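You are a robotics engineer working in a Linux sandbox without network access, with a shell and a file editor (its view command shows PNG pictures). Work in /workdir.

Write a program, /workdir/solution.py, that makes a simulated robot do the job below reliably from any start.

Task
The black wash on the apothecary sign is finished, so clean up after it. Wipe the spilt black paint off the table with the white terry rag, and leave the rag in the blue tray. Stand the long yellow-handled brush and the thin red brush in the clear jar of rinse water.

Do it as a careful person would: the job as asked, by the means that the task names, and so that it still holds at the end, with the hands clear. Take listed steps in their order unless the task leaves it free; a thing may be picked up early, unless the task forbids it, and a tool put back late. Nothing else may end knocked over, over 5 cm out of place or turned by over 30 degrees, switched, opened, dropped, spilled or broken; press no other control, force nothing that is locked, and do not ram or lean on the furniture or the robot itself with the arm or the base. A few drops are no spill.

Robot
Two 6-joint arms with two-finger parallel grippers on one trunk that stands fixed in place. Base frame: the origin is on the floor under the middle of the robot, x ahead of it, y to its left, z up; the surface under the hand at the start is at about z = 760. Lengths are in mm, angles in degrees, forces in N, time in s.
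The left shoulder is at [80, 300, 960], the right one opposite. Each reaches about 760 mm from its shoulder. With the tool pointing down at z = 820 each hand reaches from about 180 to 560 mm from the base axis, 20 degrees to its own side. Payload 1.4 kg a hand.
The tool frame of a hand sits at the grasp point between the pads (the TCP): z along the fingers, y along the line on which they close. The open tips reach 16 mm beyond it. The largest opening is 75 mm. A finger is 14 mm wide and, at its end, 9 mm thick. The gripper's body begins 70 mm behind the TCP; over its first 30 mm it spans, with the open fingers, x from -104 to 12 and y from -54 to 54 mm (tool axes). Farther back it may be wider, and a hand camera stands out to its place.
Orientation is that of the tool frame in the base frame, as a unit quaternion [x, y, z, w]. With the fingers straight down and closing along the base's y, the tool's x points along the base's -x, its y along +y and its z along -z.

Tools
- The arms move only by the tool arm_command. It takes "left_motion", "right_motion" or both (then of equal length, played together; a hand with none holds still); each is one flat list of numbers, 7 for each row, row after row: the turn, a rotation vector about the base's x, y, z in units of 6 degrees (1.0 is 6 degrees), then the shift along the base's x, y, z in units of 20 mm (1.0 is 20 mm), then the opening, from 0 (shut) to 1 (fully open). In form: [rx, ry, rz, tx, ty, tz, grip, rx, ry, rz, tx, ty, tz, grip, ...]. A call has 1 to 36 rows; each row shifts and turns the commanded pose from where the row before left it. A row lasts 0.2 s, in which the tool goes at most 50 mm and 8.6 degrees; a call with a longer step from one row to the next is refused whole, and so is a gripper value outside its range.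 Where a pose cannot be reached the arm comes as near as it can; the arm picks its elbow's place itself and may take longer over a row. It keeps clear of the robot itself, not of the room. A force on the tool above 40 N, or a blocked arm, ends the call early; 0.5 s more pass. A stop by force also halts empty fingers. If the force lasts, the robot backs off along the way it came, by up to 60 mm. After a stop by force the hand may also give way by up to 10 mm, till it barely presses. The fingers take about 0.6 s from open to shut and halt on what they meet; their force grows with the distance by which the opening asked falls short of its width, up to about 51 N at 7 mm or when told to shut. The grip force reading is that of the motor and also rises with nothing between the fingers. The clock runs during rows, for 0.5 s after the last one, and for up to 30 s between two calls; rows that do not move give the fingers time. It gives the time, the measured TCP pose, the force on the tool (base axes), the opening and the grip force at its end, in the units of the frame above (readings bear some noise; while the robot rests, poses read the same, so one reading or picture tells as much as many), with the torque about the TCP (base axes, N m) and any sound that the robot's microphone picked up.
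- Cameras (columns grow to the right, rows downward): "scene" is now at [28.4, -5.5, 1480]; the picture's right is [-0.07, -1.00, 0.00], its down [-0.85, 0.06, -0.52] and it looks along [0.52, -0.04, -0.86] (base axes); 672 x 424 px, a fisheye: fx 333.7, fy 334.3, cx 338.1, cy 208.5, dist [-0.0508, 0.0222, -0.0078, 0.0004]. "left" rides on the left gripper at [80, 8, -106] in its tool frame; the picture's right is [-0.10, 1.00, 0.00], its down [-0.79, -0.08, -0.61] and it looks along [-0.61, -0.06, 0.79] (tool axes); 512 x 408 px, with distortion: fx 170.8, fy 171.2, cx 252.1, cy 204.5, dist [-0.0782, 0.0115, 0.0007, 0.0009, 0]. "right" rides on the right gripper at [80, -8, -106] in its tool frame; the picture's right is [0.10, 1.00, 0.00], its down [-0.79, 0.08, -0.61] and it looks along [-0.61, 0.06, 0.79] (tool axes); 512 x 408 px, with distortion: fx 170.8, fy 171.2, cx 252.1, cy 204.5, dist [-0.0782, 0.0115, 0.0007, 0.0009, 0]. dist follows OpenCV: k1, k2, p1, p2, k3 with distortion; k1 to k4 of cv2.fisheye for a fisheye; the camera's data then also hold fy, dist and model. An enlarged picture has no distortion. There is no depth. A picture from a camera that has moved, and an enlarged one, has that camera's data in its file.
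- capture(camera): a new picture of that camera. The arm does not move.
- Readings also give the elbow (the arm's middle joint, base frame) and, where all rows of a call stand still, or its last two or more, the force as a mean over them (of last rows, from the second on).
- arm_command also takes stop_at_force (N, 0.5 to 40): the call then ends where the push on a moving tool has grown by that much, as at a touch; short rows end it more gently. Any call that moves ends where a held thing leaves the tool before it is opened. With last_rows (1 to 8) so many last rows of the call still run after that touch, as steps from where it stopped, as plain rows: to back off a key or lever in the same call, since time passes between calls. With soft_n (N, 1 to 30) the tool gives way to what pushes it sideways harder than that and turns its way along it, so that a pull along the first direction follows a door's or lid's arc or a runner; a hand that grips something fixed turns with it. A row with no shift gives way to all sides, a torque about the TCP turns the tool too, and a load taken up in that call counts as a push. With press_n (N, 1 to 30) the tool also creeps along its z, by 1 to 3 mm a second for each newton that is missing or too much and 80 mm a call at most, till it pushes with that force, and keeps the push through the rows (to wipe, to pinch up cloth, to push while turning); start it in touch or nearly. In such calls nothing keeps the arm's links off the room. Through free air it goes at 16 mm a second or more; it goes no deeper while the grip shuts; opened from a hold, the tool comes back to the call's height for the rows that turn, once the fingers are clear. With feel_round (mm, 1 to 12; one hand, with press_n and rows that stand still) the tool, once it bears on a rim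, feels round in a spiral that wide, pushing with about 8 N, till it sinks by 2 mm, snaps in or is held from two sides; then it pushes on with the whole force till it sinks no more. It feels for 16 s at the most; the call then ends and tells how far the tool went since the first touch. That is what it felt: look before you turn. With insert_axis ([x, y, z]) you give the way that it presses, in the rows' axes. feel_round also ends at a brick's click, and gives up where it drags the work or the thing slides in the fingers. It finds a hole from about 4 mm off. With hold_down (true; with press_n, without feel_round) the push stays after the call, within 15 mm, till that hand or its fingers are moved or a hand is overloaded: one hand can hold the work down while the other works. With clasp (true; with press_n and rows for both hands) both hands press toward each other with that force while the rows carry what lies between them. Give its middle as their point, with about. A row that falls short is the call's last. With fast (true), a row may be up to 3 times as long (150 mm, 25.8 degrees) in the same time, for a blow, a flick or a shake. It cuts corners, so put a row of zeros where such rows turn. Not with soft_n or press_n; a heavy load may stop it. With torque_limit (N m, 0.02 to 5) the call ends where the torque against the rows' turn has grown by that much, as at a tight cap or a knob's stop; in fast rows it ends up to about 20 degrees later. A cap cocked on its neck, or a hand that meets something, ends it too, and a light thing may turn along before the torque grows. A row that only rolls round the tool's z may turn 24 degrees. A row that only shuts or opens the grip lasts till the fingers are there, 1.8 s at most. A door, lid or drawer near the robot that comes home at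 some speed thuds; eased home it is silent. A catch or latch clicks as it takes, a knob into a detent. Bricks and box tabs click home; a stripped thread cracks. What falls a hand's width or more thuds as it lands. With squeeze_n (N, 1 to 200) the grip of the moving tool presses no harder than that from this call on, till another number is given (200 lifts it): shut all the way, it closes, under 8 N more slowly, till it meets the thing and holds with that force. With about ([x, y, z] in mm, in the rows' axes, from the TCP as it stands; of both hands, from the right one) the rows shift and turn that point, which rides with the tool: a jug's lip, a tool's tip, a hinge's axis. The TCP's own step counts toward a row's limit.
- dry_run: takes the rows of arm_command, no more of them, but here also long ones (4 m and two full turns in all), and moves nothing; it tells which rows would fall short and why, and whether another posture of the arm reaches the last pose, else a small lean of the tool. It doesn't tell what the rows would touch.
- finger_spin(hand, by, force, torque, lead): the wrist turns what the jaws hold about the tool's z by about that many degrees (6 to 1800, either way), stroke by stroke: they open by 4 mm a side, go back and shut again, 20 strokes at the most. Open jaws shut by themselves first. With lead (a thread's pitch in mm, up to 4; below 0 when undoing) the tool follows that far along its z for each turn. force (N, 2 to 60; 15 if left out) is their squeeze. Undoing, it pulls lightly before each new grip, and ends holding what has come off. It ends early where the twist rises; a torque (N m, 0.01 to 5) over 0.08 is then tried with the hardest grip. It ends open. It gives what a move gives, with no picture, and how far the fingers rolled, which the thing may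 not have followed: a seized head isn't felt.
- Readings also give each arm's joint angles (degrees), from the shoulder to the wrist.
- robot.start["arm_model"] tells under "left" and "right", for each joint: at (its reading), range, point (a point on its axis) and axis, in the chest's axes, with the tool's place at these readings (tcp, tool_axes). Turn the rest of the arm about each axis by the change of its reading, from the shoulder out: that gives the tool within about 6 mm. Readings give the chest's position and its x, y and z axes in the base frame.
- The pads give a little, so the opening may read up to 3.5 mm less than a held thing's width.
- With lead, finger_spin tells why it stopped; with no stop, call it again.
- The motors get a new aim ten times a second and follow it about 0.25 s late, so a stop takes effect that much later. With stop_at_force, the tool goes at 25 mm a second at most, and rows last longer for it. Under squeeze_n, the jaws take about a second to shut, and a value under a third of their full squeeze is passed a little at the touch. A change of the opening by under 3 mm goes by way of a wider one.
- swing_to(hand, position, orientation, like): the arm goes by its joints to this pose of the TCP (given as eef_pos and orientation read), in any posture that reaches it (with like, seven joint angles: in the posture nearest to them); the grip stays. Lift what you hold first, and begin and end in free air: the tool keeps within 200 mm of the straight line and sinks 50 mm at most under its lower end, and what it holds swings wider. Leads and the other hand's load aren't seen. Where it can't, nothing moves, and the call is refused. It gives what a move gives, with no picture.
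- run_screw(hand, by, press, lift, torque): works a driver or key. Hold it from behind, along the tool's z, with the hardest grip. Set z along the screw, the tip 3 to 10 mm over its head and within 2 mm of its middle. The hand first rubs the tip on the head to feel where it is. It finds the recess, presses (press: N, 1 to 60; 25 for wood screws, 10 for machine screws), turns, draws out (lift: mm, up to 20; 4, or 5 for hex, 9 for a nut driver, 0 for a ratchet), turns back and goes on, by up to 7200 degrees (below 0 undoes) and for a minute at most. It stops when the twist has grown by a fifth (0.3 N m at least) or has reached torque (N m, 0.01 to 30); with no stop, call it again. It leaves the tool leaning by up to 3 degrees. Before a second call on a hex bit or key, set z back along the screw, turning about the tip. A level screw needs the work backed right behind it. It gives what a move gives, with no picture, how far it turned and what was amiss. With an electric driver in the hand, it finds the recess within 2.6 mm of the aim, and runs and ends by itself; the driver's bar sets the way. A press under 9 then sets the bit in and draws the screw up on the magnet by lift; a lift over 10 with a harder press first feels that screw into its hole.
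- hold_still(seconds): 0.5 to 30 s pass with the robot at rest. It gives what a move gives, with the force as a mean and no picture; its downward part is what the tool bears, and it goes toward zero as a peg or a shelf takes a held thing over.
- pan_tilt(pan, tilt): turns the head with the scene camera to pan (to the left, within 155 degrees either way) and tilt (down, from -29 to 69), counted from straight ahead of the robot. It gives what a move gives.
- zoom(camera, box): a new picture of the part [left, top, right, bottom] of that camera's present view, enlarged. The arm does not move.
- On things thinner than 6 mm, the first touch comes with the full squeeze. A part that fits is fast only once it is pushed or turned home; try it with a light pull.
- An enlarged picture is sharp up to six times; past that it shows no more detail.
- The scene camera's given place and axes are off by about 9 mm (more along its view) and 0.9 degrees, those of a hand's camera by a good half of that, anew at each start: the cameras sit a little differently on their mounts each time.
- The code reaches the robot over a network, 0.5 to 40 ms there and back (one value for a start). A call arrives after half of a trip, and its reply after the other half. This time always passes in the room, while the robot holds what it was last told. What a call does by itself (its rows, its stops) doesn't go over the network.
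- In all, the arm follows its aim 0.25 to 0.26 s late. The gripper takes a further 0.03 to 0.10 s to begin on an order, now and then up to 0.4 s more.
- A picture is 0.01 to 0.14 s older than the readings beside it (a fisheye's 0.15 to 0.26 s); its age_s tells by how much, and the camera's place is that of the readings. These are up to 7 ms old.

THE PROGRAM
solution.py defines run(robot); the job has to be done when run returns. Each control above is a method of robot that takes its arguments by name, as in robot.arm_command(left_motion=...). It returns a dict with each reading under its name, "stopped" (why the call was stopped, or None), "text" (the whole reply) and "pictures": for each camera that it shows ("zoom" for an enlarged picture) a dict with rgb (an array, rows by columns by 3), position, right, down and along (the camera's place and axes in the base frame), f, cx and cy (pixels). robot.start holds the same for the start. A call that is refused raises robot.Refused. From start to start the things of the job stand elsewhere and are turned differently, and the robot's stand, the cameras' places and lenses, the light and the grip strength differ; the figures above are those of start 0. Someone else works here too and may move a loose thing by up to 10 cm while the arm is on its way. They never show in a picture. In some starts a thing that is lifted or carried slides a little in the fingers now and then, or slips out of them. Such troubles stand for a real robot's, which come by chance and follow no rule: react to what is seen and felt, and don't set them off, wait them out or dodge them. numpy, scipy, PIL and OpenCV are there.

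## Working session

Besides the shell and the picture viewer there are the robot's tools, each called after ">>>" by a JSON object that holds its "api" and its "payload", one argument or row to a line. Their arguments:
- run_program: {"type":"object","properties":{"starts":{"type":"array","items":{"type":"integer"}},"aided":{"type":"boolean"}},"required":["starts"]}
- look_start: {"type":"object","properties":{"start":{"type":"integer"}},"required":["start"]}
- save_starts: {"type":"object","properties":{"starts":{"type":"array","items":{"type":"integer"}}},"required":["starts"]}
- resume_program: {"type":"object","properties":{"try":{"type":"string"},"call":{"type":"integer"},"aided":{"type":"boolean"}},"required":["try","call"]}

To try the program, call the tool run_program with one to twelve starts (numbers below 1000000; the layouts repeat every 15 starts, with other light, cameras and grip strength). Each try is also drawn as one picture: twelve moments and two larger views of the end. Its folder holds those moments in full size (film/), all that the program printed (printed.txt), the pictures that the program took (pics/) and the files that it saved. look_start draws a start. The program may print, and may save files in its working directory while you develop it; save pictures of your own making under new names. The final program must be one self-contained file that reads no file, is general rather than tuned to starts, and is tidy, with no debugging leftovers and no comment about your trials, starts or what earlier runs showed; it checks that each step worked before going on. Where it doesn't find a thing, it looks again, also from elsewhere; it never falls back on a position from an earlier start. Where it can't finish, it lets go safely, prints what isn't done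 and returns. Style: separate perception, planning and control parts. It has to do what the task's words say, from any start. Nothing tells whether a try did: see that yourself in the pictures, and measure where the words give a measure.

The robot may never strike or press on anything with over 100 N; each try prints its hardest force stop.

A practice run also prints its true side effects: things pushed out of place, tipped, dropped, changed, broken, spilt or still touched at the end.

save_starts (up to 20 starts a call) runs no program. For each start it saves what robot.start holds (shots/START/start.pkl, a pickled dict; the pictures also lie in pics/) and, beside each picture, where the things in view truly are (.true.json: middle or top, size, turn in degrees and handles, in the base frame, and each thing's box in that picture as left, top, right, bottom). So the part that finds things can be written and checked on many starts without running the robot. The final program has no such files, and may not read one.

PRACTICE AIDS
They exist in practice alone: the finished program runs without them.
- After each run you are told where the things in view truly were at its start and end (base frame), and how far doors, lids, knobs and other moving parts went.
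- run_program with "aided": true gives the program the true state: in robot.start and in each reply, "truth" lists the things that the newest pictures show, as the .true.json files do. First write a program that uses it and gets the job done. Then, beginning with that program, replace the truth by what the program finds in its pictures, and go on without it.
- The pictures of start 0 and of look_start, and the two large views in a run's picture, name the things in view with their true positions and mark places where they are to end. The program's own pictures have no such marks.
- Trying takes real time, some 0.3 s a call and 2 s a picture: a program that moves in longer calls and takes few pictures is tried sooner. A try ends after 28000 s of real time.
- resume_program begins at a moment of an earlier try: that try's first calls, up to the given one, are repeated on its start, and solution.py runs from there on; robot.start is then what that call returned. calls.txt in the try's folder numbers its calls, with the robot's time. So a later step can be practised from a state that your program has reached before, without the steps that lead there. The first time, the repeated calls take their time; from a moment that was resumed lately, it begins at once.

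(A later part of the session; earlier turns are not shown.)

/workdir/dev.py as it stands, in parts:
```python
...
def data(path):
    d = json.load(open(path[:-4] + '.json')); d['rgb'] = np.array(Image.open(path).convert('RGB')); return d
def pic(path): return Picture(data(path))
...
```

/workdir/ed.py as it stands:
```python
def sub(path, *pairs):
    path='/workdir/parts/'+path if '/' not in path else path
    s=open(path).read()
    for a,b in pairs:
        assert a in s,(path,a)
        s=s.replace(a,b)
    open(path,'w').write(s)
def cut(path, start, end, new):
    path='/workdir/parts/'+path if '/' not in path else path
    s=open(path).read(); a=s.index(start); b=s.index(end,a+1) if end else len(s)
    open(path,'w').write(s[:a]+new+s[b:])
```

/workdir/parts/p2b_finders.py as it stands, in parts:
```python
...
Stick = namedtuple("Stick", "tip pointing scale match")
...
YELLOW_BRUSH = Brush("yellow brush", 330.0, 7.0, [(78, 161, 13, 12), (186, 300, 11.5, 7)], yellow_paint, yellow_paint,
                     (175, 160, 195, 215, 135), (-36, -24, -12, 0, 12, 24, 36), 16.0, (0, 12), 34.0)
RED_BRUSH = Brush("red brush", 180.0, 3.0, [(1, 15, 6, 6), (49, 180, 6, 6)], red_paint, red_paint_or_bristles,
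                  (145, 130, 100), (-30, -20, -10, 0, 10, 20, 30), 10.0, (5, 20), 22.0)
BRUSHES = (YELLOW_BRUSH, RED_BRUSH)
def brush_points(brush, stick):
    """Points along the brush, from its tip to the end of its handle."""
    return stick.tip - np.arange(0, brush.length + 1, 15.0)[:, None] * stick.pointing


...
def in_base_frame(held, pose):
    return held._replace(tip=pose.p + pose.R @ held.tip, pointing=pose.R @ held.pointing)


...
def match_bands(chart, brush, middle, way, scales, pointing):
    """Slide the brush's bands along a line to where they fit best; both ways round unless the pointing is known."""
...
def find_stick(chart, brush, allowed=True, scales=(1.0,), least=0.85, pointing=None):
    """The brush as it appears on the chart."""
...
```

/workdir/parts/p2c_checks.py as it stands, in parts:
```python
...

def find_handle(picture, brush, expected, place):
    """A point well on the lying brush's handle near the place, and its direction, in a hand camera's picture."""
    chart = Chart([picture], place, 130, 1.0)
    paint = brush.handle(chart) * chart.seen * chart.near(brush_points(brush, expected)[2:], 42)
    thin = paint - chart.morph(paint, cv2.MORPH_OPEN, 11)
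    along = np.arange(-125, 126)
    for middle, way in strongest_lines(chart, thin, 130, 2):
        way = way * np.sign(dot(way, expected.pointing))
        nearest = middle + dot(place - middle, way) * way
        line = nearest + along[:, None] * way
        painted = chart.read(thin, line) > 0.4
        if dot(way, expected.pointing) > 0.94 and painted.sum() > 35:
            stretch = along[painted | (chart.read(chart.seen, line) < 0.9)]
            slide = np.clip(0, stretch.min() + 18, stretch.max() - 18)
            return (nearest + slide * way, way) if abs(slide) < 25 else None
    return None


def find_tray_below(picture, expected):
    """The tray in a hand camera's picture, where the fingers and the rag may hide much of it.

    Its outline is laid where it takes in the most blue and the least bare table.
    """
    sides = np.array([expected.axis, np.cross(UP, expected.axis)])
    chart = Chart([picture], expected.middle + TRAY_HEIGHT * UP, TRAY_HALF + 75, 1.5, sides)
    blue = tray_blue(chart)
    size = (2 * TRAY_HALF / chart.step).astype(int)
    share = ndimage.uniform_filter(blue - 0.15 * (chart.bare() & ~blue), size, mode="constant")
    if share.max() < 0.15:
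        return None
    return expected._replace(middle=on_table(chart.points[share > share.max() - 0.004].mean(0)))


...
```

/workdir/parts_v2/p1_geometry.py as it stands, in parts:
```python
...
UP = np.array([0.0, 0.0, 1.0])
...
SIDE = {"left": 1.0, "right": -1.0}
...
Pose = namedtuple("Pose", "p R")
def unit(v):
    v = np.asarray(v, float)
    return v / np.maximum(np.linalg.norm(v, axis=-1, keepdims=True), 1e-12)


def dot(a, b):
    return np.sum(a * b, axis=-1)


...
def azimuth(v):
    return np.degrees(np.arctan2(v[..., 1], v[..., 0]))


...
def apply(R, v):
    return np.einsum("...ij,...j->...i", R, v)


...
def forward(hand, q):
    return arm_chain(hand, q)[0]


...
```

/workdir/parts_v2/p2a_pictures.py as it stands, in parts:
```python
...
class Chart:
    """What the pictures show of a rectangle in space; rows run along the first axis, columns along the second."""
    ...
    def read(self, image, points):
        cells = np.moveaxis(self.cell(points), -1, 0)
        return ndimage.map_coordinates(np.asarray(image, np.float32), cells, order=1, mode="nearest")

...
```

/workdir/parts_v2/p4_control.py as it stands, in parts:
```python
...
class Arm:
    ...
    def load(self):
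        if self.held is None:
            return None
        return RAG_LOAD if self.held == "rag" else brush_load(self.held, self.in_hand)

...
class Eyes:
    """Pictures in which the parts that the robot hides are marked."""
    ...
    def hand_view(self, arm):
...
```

```bash
cd /workdir && cat > t37.py <<'E'
from dev import *
C=pickle.load(open('exp/carried.pkl','rb'))
def hand_pic(path,width=34):
    hand='left' if 'left' in path else 'right'; P=pic(path)
    m=np.array([[-0.10,1,0],[-0.79,-0.08,-0.61],[-0.61,-0.06,0.79]])*([1,1,1] if hand=='left' else [1,-1,1]); 
    if hand=='right': m[0]*=-1
    u,_,vt=np.linalg.svd(P.axes.T@m); R=u@vt; p=P.eye-R@[80,8*SIDE[hand],-106]
    class A: pass
    a=A(); a.hand=hand; a.width=width; a.pose=Pose(p,R)
    class Rb:
        def capture(s,camera): return {'pictures':{hand:data(path)}}
    return Eyes(Rb(),[]).hand_view(a),a.pose
if __name__=='__main__':
  rows=[]; ims=[]
  for c in C:
    if not c['hp'] or not c['hp'][0]: continue
    B={b.name:b for b in BRUSHES}[c['B']]; path,st,pt=c['hp']; st=Stick(*st); held=Stick(*c['held'])
    P,pose=hand_pic(path); hold=dot(held.tip,held.pointing)
    place=st.tip-hold*st.pointing
    h=find_handle(P,B,st,place)
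    if h is None: print(c['d'],'no handle'); continue
    ch=Chart([P],place,130,1.0)
    s=match_bands(ch,B,h[0],h[1],np.arange(0.9,1.11,0.02),h[1])
    mid=s.tip-s.scale*hold*s.pointing
    G=forward(c['hand'],c['gq']); gp=c['gp'][0]
    # hold as seen at the grip
    ref=B.bands[0][0] if B is YELLOW_BRUSH else 49
    tip=s.tip-(s.scale-1)*ref*s.pointing
    slide=dot(tip-gp,s.pointing)-hold
    slide2=dot(tip-h[0],s.pointing)-(dot(st.tip-G.p,st.pointing)-dot(place-G.p,st.pointing)-0)+0
    c['slide']=slide; c['match']=s.match
    print(c['d'][5:].ljust(12),B.name[0],c['hand'][0],f'hold {hold:.0f} match {s.match:.2f} scale {s.scale:.2f} slide {slide:5.0f} {slide2:5.0f} pre z {c["pre"][2]:4.0f} -> {c["pre"][2]+slide:4.0f} {c["pre"][2]+slide2:4.0f}')
    rows.append((B is RED_BRUSH,c['pre'][2],c['pre'][2]+slide,c['pre'][2]+slide2))
  r=np.array(rows)
  for k in (0,1): print(k,r[r[:,0]==k,1:].mean(0),r[r[:,0]==k,1:].std(0))
  pickle.dump(C,open('exp/carried2.pkl','wb'))
E
python t37.py
```

```text
013_start0   y r hold 197 match 0.99 scale 0.94 slide   -11   -10 pre z   16 ->    5    6
013_start0   r r hold 149 match 0.98 scale 0.90 slide   -10    -9 pre z   16 ->    6    8
013_start1   y r hold 217 match 0.99 scale 1.00 slide    12    12 pre z  -10 ->    3    3
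013_start1   r l hold 145 match 0.99 scale 1.02 slide    -9   -12 pre z   -1 ->  -10  -13
013_start2   y r hold 197 match 0.99 scale 1.06 slide    -6    -4 pre z    5 ->   -1    1
013_start2   r r hold 147 match 0.99 scale 1.10 slide     4     3 pre z   -1 ->    2    1
013_start4   y r hold 198 match 0.99 scale 1.02 slide     6     7 pre z   -1 ->    4    6
013_start4   r l hold 145 match 1.00 scale 0.94 slide    10     9 pre z   -9 ->    1    0
013_start5   y r hold 197 match 0.99 scale 1.04 slide    -1     0 pre z    2 ->    1    2
013_start5   r l hold 143 match 1.00 scale 1.00 slide     1    -2 pre z   -7 ->   -7   -9
013_start6   y r hold 217 match 0.99 scale 1.06 slide    15    16 pre z   -6 ->   10   11
013_start6   r l hold 147 match 0.99 scale 1.06 slide     1     3 pre z   -1 ->    0    2
014_start1   y r hold 217 match 0.99 scale 1.00 slide    13    13 pre z   -9 ->    4    4
014_start1   r l hold 145 match 0.99 scale 1.02 slide   -10   -13 pre z   -1 ->  -11  -14
014_start11  y r hold 217 match 0.99 scale 1.10 slide    -1    -1 pre z   -6 ->   -7   -6
014_start11  r l hold 143 match 1.00 scale 1.02 slide    16    16 pre z   -6 ->   10   11
014_start13  y r hold 197 match 0.99 scale 1.04 slide    -5    -4 pre z   -1 ->   -6   -5
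014_start13  r l hold 143 match 1.00 scale 1.06 slide     4     2 pre z  -10 ->   -6   -8
014_start14  y r hold 197 match 0.99 scale 0.98 slide    18    18 pre z  -16 ->    1    1
014_start14  r l hold 145 match 1.00 scale 1.02 slide    -0    -1 pre z  -28 ->  -29  -29
014_start8   y r hold 197 match 0.99 scale 1.04 slide    -4    -2 pre z   14 ->   10   12
014_start8   r l hold 143 match 1.00 scale 0.98 slide    16    14 pre z   -9 ->    7    6
014_start9   y r hold 217 match 0.98 scale 1.02 slide    -2    -0 pre z    5 ->    3    5
014_start9   r r hold 147 match 1.00 scale 1.04 slide     6     5 pre z   -0 ->    6    5
015_start15  y r hold 197 match 0.99 scale 0.96 slide   -23   -22 pre z   30 ->    7    8
015_start15  r l hold 147 match 1.00 scale 1.04 slide    13    14 pre z  -27 ->  -14  -13
015_start16  y r hold 217 match 0.99 scale 1.00 slide    -3    -3 pre z    2 ->   -2   -1
015_start16  r l hold 145 match 0.99 scale 1.00 slide   -16   -19 pre z    1 ->  -15  -18
015_start17  y r hold 217 match 0.99 scale 0.98 slide   -12   -11 pre z    7 ->   -5   -5
015_start19  y r hold 198 match 0.98 scale 1.02 slide    20    21 pre z  -11 ->    9   10
015_start19  r r hold 149 match 1.00 scale 1.00 slide    15    19 pre z  -15 ->    0    4
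015_start20  y r hold 197 match 0.99 scale 0.94 slide   -17   -15 pre z   11 ->   -6   -4
015_start20  r l hold 147 match 1.00 scale 1.00 slide    11     9 pre z  -19 ->   -8  -10
015_start21  y r hold 197 match 0.99 scale 1.04 slide    14    14 pre z  -14 ->    1    1
015_start21  r l hold 143 match 1.00 scale 1.04 slide    18    17 pre z  -16 ->    2    1
015_start22  y r hold 197 match 0.99 scale 1.00 slide    11    11 pre z  -15 ->   -4   -4
015_start22  r l hold 143 match 1.00 scale 1.02 slide    24    22 pre z  -31 ->   -7   -9
015_start23  y r hold 197 match 0.99 scale 0.96 slide    -2    -2 pre z    9 ->    7    7
015_start23  r l hold 143 match 1.00 scale 1.00 slide    -0    -2 pre z   -5 ->   -5   -7
017_start15  y r hold 197 match 0.99 scale 0.96 slide   -22   -22 pre z   32 ->   10   10
017_start15  r l hold 147 match 1.00 scale 1.04 slide    13    14 pre z  -26 ->  -13  -12
017_start17  y r hold 197 match 0.99 scale 0.98 slide   -10   -11 pre z    5 ->   -5   -6
017_start17  r r hold 147 match 0.99 scale 1.00 slide    -2    -2 pre z   -0 ->   -3   -3
017_start22  y r hold 197 match 0.99 scale 1.00 slide    10    10 pre z  -11 ->   -1   -1
017_start22  r l hold 145 match 1.00 scale 1.04 slide    24    23 pre z  -29 ->   -5   -6
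017_start27  y r hold 197 match 0.99 scale 1.02 slide    -3    -2 pre z    0 ->   -2   -2
017_start27  r r hold 147 match 0.99 scale 1.00 slide   -19   -19 pre z   13 ->   -6   -6
017_start35  y r hold 197 match 0.99 scale 1.02 slide    15    15 pre z  -10 ->    5    5
017_start35  r l hold 145 match 1.00 scale 1.04 slide     4     4 pre z   -6 ->   -1   -2
017_start38  y r hold 197 match 0.99 scale 1.02 slide    -6    -5 pre z   16 ->   10   11
017_start38  r l hold 145 match 0.99 scale 1.02 slide   -22   -23 pre z   19 ->   -3   -4
020_start28  y r hold 197 match 0.99 scale 1.04 slide   -18   -18 pre z    5 ->  -12  -12
020_start28  r l hold 143 match 1.00 scale 1.00 slide    10     9 pre z  -17 ->   -7   -8
020_start29  y r hold 197 match 1.00 scale 1.02 slide    10    11 pre z   -1 ->    9   10
020_start29  r l hold 143 match 0.99 scale 1.04 slide   -11   -11 pre z   -9 ->  -20  -20
020_start31  y r hold 217 match 0.99 scale 1.00 slide    -7    -7 pre z   10 ->    2    3
020_start31  r l hold 145 match 0.99 scale 1.04 slide   -17   -18 pre z   11 ->   -6   -7
020_start32  y r hold 197 match 0.99 scale 1.00 slide     9     9 pre z  -16 ->   -7   -7
020_start32  r r hold 147 match 1.00 scale 1.06 slide     2     2 pre z   -7 ->   -5   -5
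020_start33  y l hold 175 match 1.00 scale 0.98 slide    -5    -4 pre z    3 ->   -2   -1
020_start33  r l hold 147 match 0.99 scale 1.02 slide   -20   -20 pre z   22 ->    2    2
020_start34  y r hold 197 match 0.99 scale 1.02 slide    -5    -4 pre z    4 ->   -1   -0
020_start34  r r hold 147 match 0.99 scale 1.08 slide    -8    -7 pre z   25 ->   17   18
020_start36  y r hold 217 match 0.99 scale 1.06 slide    -9    -9 pre z   15 ->    7    7
020_start36  r l hold 145 match 1.00 scale 1.00 slide     8     9 pre z  -13 ->   -4   -4
020_start39  y r hold 197 match 1.00 scale 1.06 slide     8     9 pre z   -3 ->    5    6
020_start39  r r hold 145 match 1.00 scale 1.02 slide     8     8 pre z   -4 ->    3    4
020_start41  y r hold 217 match 1.00 scale 1.08 slide     2     3 pre z   -6 ->   -4   -3
020_start41  r l hold 145 match 1.00 scale 1.02 slide    17    17 pre z   -8 ->    9    9
020_start42  y r hold 197 match 0.99 scale 1.06 slide   -27   -27 pre z   25 ->   -2   -3
020_start42  r r hold 147 match 0.99 scale 1.00 slide   -18   -18 pre z   11 ->   -6   -7
020_start45  y r hold 217 match 0.99 scale 0.94 slide   -21   -21 pre z   31 ->   10   10
020_start45  r l hold 147 match 1.00 scale 1.04 slide     8     8 pre z  -28 ->  -20  -20
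020_start53  y r hold 197 match 0.97 scale 1.06 slide     4     5 pre z   12 ->   15   16
020_start53  r l hold 143 match 1.00 scale 1.04 slide    27    26 pre z  -21 ->    6    5
0 [3.3 1.9 2.5] [12.8  6.2  6.4]
1 [-6.4 -3.7 -4.3] [14.5  9.1  9.5]
```

```bash
cd /workdir && cp -r parts /tmp/parts_before && python - <<'E'
exec(open('ed.py').read())
cut('p2c_checks.py','def find_handle','def find_tray_below','''def find_brush_below(picture, brush, expected, place):
    """The lying brush in the picture of a hand that hovers over this place on it."""
    chart = Chart([picture], place, 130, 1.0)
    near = chart.near(brush_points(brush, expected)[2:], 45)
    seen = find_stick(chart, brush, near, np.arange(0.9, 1.11, 0.02), 0.9, expected.pointing)
    if seen is None:
        return None
    # An error in the camera's height scales the brush about the point straight below.
    tip = seen.tip + dot(seen.tip - picture.eye, seen.pointing) * (1 / seen.scale - 1) * seen.pointing
    alike = dot(seen.pointing, expected.pointing) > 0.94 and abs(dot(tip - expected.tip, seen.pointing)) < 50
    return seen._replace(tip=tip, scale=1.0) if alike else None


''')
E
cat > t38.py <<'E'
__name__='x'
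exec(open('t37.py').read())
src=open('/tmp/parts_before/p2c_checks.py').read(); exec(src[src.index('def find_handle'):src.index('def find_tray_below')])
rows=[]
for c in C:
    B={b.name:b for b in BRUSHES}[c['B']]; path,st,pt=c['hp']; st=Stick(*st); held=Stick(*c['held'])
    P,pose=hand_pic(path); hold=dot(held.tip,held.pointing); place=st.tip-hold*st.pointing
    h=find_handle(P,B,st,place); s=find_brush_below(P,B,st,place)
    if s is None: print(c['d'],B,'NONE'); continue
    lat=dot(h[0]-s.tip,np.cross(UP,s.pointing)); slide=dot(s.tip-c['gp'][0],s.pointing)-hold
    c['slide']=slide
    rows.append((B is RED_BRUSH,lat,azimuth(s.pointing)-azimuth(h[1]),c['pre'][2]+slide,s.match,dot(s.tip-st.tip,s.pointing)))
r=np.array(rows); np.set_printoptions(precision=2)
for k in (0,1): print(k,r[r[:,0]==k,1:].mean(0),r[r[:,0]==k,1:].std(0),r[r[:,0]==k,1:].min(0),r[r[:,0]==k,1:].max(0))
pickle.dump(C,open('exp/carried2.pkl','wb'))
E
python t38.py
```

```text
0 [-0.12 -0.06  0.53  0.99 -1.76] [ 0.33  0.17  6.88  0.   11.45] [ -1.68  -0.52 -15.49   0.98 -29.91] [ 0.26  0.28 14.4   1.   20.94]
1 [ 0.04  0.   -4.2   1.    1.8 ] [ 0.25  0.03  9.27  0.   13.39] [ -0.     0.   -29.1    0.98 -22.26] [ 1.51  0.18 14.1   1.   26.06]
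```

```bash
cd /workdir && cat > t39.py <<'E'
from dev import *
C=pickle.load(open('exp/carried2.pkl','rb'))
for c in C:
    B=c['BB']={b.name:b for b in BRUSHES}[c['B']]; held=Stick(*c['held']); c['h']=held._replace(tip=held.tip+c['slide']*held.pointing); c['P']=pose=Pose(*c['pose'])
    picture=pic(c['pic']); expected = in_base_frame(c['h'], pose)
    across = unit(np.cross(expected.pointing, expected.tip - picture.eye))
    middle = expected.tip - 0.45 * B.length * expected.pointing
    chart = Chart([picture], middle, (0.5 * B.length + 60, 130), 1.0, (expected.pointing, across))
    c['seen'] = find_stick(chart, B, scales=np.arange(0.6, 1.41, 0.025), least=0.8, pointing=expected.pointing); c['eye']=picture.eye
def fit(c,sig):
    B,held,pose,seen,eye=c['BB'],c['h'],c['P'],c['seen'],c['eye']
    from_tip = np.array([[0.3], [0.7]]) * B.length
    rays = unit(seen.tip - seen.scale * from_tip * seen.pointing - eye)
    hold = dot(held.tip, held.pointing)
    def varied(change):
        pointing = Rotation.from_rotvec(np.radians(change[:3])).apply(held.pointing)
        return Stick(held.tip + change[3:] @ pose.R + hold * (pointing - held.pointing), pointing, 1.0, seen.match)
    def misfit(change):
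        stick = in_base_frame(varied(change), pose)
        return np.r_[np.cross(stick.tip - from_tip * stick.pointing - eye, rays).ravel() / sig[0], change / sig[1:]]
    f=least_squares(misfit,np.zeros(6)); s=in_base_frame(varied(f.x),pose)
    tilt=np.degrees(np.arcsin(-s.pointing[2]))
    return np.r_[c['true']-(s.tip-0.5*B.length*s.pointing)+c['je'],c['tilt']-tilt,f.cost]
C=[c for c in C if c['seen']]
for sig in ([2,3,9,3,9,9,15],[2,3,9,3,13,13,8],[2,3,6,3,13,13,8],[2,3,4,3,13,13,8],[2,3,4,3,13,13,6],[2,3,3,3,13,13,10],[3,3,4,3,13,13,8],[2,2,2,2,13,13,8],[4,3,3,3,13,13,8]):
    r=np.array([fit(c,np.array(sig,float)) for c in C]); red=np.array([c['BB'] is RED_BRUSH for c in C]); h=np.hypot(r[:,0],r[:,1])
    print(sig,'Y h %.1f max %.0f z %.1f±%.1f tilt %.1f'%(np.sqrt(np.mean(h[~red]**2)),h[~red].max(),r[~red,2].mean(),r[~red,2].std(),r[~red,3].std()),'| R h %.1f max %.0f z %.1f±%.1f min %.0f tilt %.1f'%(np.sqrt(np.mean(h[red]**2)),h[red].max(),r[red,2].mean(),r[red,2].std(),r[red,2].min(),r[red,3].std()),'cost max %.1f'%r[:,4].max(), 'mean xy', r[red,:2].mean(0))
E
python t39.py
```

```text
[2, 3, 9, 3, 9, 9, 15] Y h 10.1 max 24 z 2.3±9.5 tilt 2.1 | R h 12.8 max 34 z -1.7±10.6 min -22 tilt 3.5 cost max 5.6 mean xy [ 5.9 -3.1]
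[2, 3, 9, 3, 13, 13, 8] Y h 8.5 max 18 z 0.8±6.3 tilt 2.1 | R h 12.4 max 33 z -3.4±8.3 min -23 tilt 3.3 cost max 3.9 mean xy [ 7.4 -4. ]
[2, 3, 6, 3, 13, 13, 8] Y h 8.5 max 18 z 0.8±6.3 tilt 2.1 | R h 12.4 max 33 z -3.4±8.3 min -23 tilt 3.4 cost max 3.9 mean xy [ 7.4 -4. ]
[2, 3, 4, 3, 13, 13, 8] Y h 8.6 max 18 z 0.7±6.4 tilt 2.2 | R h 12.4 max 33 z -3.4±8.4 min -23 tilt 3.4 cost max 3.9 mean xy [ 7.4 -4. ]
[2, 3, 4, 3, 13, 13, 6] Y h 9.0 max 21 z 0.5±5.6 tilt 2.3 | R h 12.8 max 33 z -3.8±8.4 min -24 tilt 3.4 cost max 4.9 mean xy [ 7.7 -4.1]
[2, 3, 3, 3, 13, 13, 10] Y h 9.0 max 20 z 0.8±7.3 tilt 2.2 | R h 12.3 max 33 z -3.2±8.6 min -23 tilt 3.5 cost max 3.9 mean xy [ 7.2 -3.9]
[3, 3, 4, 3, 13, 13, 8] Y h 8.4 max 19 z 1.1±5.9 tilt 2.0 | R h 12.3 max 33 z -3.3±8.3 min -23 tilt 3.5 cost max 3.6 mean xy [ 7.2 -3.8]
[2, 2, 2, 2, 13, 13, 8] Y h 9.1 max 20 z 0.5±6.8 tilt 2.1 | R h 12.5 max 33 z -3.5±8.4 min -23 tilt 3.5 cost max 4.7 mean xy [ 7.5 -4. ]
[4, 3, 3, 3, 13, 13, 8] Y h 8.3 max 20 z 1.2±5.6 tilt 2.2 | R h 12.2 max 33 z -3.2±8.3 min -22 tilt 3.6 cost max 3.4 mean xy [ 7.  -3.6]
```

```bash
cd /workdir && cat > t40.py <<'E'
__name__='x'
exec(open('t37.py').read())
rows=[]
for c in C:
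    B={b.name:b for b in BRUSHES}[c['B']]; path,st,pt=c['hp']; st=Stick(*st); held=Stick(*c['held'])
    P,pose=hand_pic(path); hold=dot(held.tip,held.pointing); place=st.tip-hold*st.pointing
    s=find_brush_below(P,B,st,place); off=(s.tip-hold*s.pointing)-(st.tip-(hold+(st.scale-1)*80)*st.pointing)
    rows.append((B is RED_BRUSH,*off[:2],*c['je'][:2],*c['pre'][:2]))
r=np.array(rows); np.set_printoptions(precision=2)
for k in (0,1):
    a=r[r[:,0]==k]; print('offset',a[:,1:3].mean(0),a[:,1:3].std(0),'je',a[:,3:5].std(0),'sum',(a[:,1:3]+a[:,3:5]).mean(0),(a[:,1:3]+a[:,3:5]).std(0),'corr',[np.corrcoef(a[:,1+i],a[:,3+i])[0,1].round(2) for i in (0,1)], 'slope',[np.polyfit(a[:,1+i],a[:,3+i],1).round(2) for i in (0,1)])
E
python t40.py
```

```text
offset [-1.53 -1.08] [13.52 12.48] je [11.84  9.58] sum [ 1.23 -0.06] [4.99 5.13] corr [np.float64(-0.93), np.float64(-0.92)] slope [array([-0.82,  1.51]), array([-0.71,  0.26])]
offset [-0.37 -3.67] [13.32 12.99] je [12.   9.8] sum [ 2.46 -2.67] [11.15  8.9 ] corr [np.float64(-0.62), np.float64(-0.73)] slope [array([-0.56,  2.63]), array([-0.55, -1.01])]
```

```bash
cd /workdir && cat > t41.py <<'E'
__name__='x'
exec(open('t37.py').read())
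offs={}
for c in C:
    B={b.name:b for b in BRUSHES}[c['B']]; path,st,pt=c['hp']; st=Stick(*st); held=Stick(*c['held'])
    if B is RED_BRUSH: continue
    P,pose=hand_pic(path); hold=dot(held.tip,held.pointing); place=st.tip-hold*st.pointing
    s=find_brush_below(P,B,st,place); offs[c['d']]=((s.tip-hold*s.pointing)-place,(s.tip-hold*s.pointing)-(st.tip-hold*st.scale*st.pointing),c['je'])
for i in (0,1):
    o=np.array([v[i] for v in offs.values()]); j=np.array([v[2] for v in offs.values()])
    for g in (0.7,0.8,0.9): print(i,g,(j+g*o).mean(0),(j+g*o).std(0),np.linalg.norm(j+g*o,axis=1).max().round())
src=open('t39.py').read().split('for sig in')[0].replace('from dev import *','')
exec(src)
for gain in (0,0.8):
  D=[]
  for c in C:
    if c['d'] not in offs: continue
    o=gain*offs[c['d']][1]; D.append({**c,'eye':c['eye']+o,'seen':c['seen']._replace(tip=c['seen'].tip+o),'je':c['je']+o})
  for sig in ([3,3,9,3,13,13,8],[3,3,9,3,9,9,9],[3,3,9,3,7,7,9],[3,3,6,3,7,7,9],[3,3,6,3,6,6,10],[3,3,6,3,4,4,10],[3,3,6,3,.1,.1,10]):
    r=np.array([fit(c,np.array(sig,float)) for c in D]); red=np.array([c['BB'] is RED_BRUSH for c in D]); h=np.hypot(r[:,0],r[:,1])
    print(gain,sig,'Y h %.1f max %.0f z %.1f±%.1f'%(np.sqrt(np.mean(h[~red]**2)),h[~red].max(),r[~red,2].mean(),r[~red,2].std()),'| R h %.1f max %.0f z %.1f±%.1f min %.0f tilt %.1f'%(np.sqrt(np.mean(h[red]**2)),h[red].max(),r[red,2].mean(),r[red,2].std(),r[red,2].min(),r[red,3].std()),'cost max %.1f'%r[:,4].max(), 'mean xy', r[red,:2].mean(0))
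E
python t41.py
```

```text
0 0.7 [1.7 0.3 0. ] [4.6 3.6 0. ] 12.0
0 0.8 [1.5 0.2 0. ] [4.3 3.8 0. ] 13.0
0 0.9 [1.4 0.1 0. ] [4.5 4.3 0. ] 15.0
1 0.7 [1.7 0.3 0. ] [4.6 3.6 0. ] 12.0
1 0.8 [1.5 0.2 0. ] [4.3 3.8 0. ] 13.0
1 0.9 [1.4 0.1 0. ] [4.5 4.3 0. ] 15.0
0 [3, 3, 9, 3, 13, 13, 8] Y h 8.3 max 19 z 1.1±5.8 | R h 12.4 max 33 z -3.3±8.3 min -23 tilt 3.4 cost max 3.6 mean xy [ 7.2 -3.8]
0 [3, 3, 9, 3, 9, 9, 9] Y h 8.6 max 19 z 2.0±7.2 | R h 12.2 max 34 z -2.5±9.0 min -23 tilt 3.6 cost max 5.3 mean xy [ 6.4 -3.3]
0 [3, 3, 9, 3, 7, 7, 9] Y h 9.4 max 21 z 2.5±8.0 | R h 12.6 max 34 z -2.1±9.6 min -23 tilt 3.9 cost max 7.7 mean xy [ 6.1 -3. ]
0 [3, 3, 6, 3, 7, 7, 9] Y h 9.4 max 21 z 2.5±8.0 | R h 12.5 max 34 z -2.0±9.6 min -23 tilt 3.8 cost max 8.2 mean xy [ 6. -3.]
0 [3, 3, 6, 3, 6, 6, 10] Y h 10.2 max 24 z 2.9±8.8 | R h 12.9 max 34 z -1.6±10.3 min -23 tilt 4.0 cost max 10.0 mean xy [ 5.7 -2.7]
0 [3, 3, 6, 3, 4, 4, 10] Y h 11.3 max 26 z 3.3±9.6 | R h 13.7 max 35 z -1.2±11.2 min -24 tilt 4.7 cost max 16.1 mean xy [ 5.4 -2.3]
0 [3, 3, 6, 3, 0.1, 0.1, 10] Y h 15.0 max 34 z 3.8±10.4 | R h 15.5 max 36 z -1.1±12.5 min -28 tilt 6.6 cost max 68.0 mean xy [ 5.6 -1.4]
0.8 [3, 3, 9, 3, 13, 13, 8] Y h 8.9 max 21 z 1.3±5.8 | R h 11.5 max 26 z -3.1±7.2 min -20 tilt 3.2 cost max 2.6 mean xy [ 7.  -3.6]
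0.8 [3, 3, 9, 3, 9, 9, 9] Y h 7.8 max 18 z 2.3±6.1 | R h 9.9 max 22 z -2.2±6.3 min -15 tilt 3.3 cost max 3.6 mean xy [ 6.1 -3. ]
0.8 [3, 3, 9, 3, 7, 7, 9] Y h 7.6 max 17 z 2.8±6.3 | R h 9.3 max 21 z -1.7±6.1 min -14 tilt 3.4 cost max 4.5 mean xy [ 5.6 -2.7]
0.8 [3, 3, 6, 3, 7, 7, 9] Y h 7.6 max 17 z 2.8±6.3 | R h 9.2 max 21 z -1.6±6.0 min -13 tilt 3.3 cost max 4.7 mean xy [ 5.5 -2.6]
0.8 [3, 3, 6, 3, 6, 6, 10] Y h 7.5 max 16 z 3.2±6.6 | R h 8.8 max 20 z -1.1±5.9 min -12 tilt 3.4 cost max 4.8 mean xy [ 5.1 -2.4]
0.8 [3, 3, 6, 3, 4, 4, 10] Y h 7.5 max 15 z 3.7±6.9 | R h 8.6 max 19 z -0.7±5.9 min -11 tilt 3.6 cost max 6.3 mean xy [ 4.8 -2. ]
0.8 [3, 3, 6, 3, 0.1, 0.1, 10] Y h 8.3 max 15 z 4.2±7.2 | R h 9.0 max 20 z -0.4±6.2 min -11 tilt 4.5 cost max 19.7 mean xy [ 4.7 -1.3]
```

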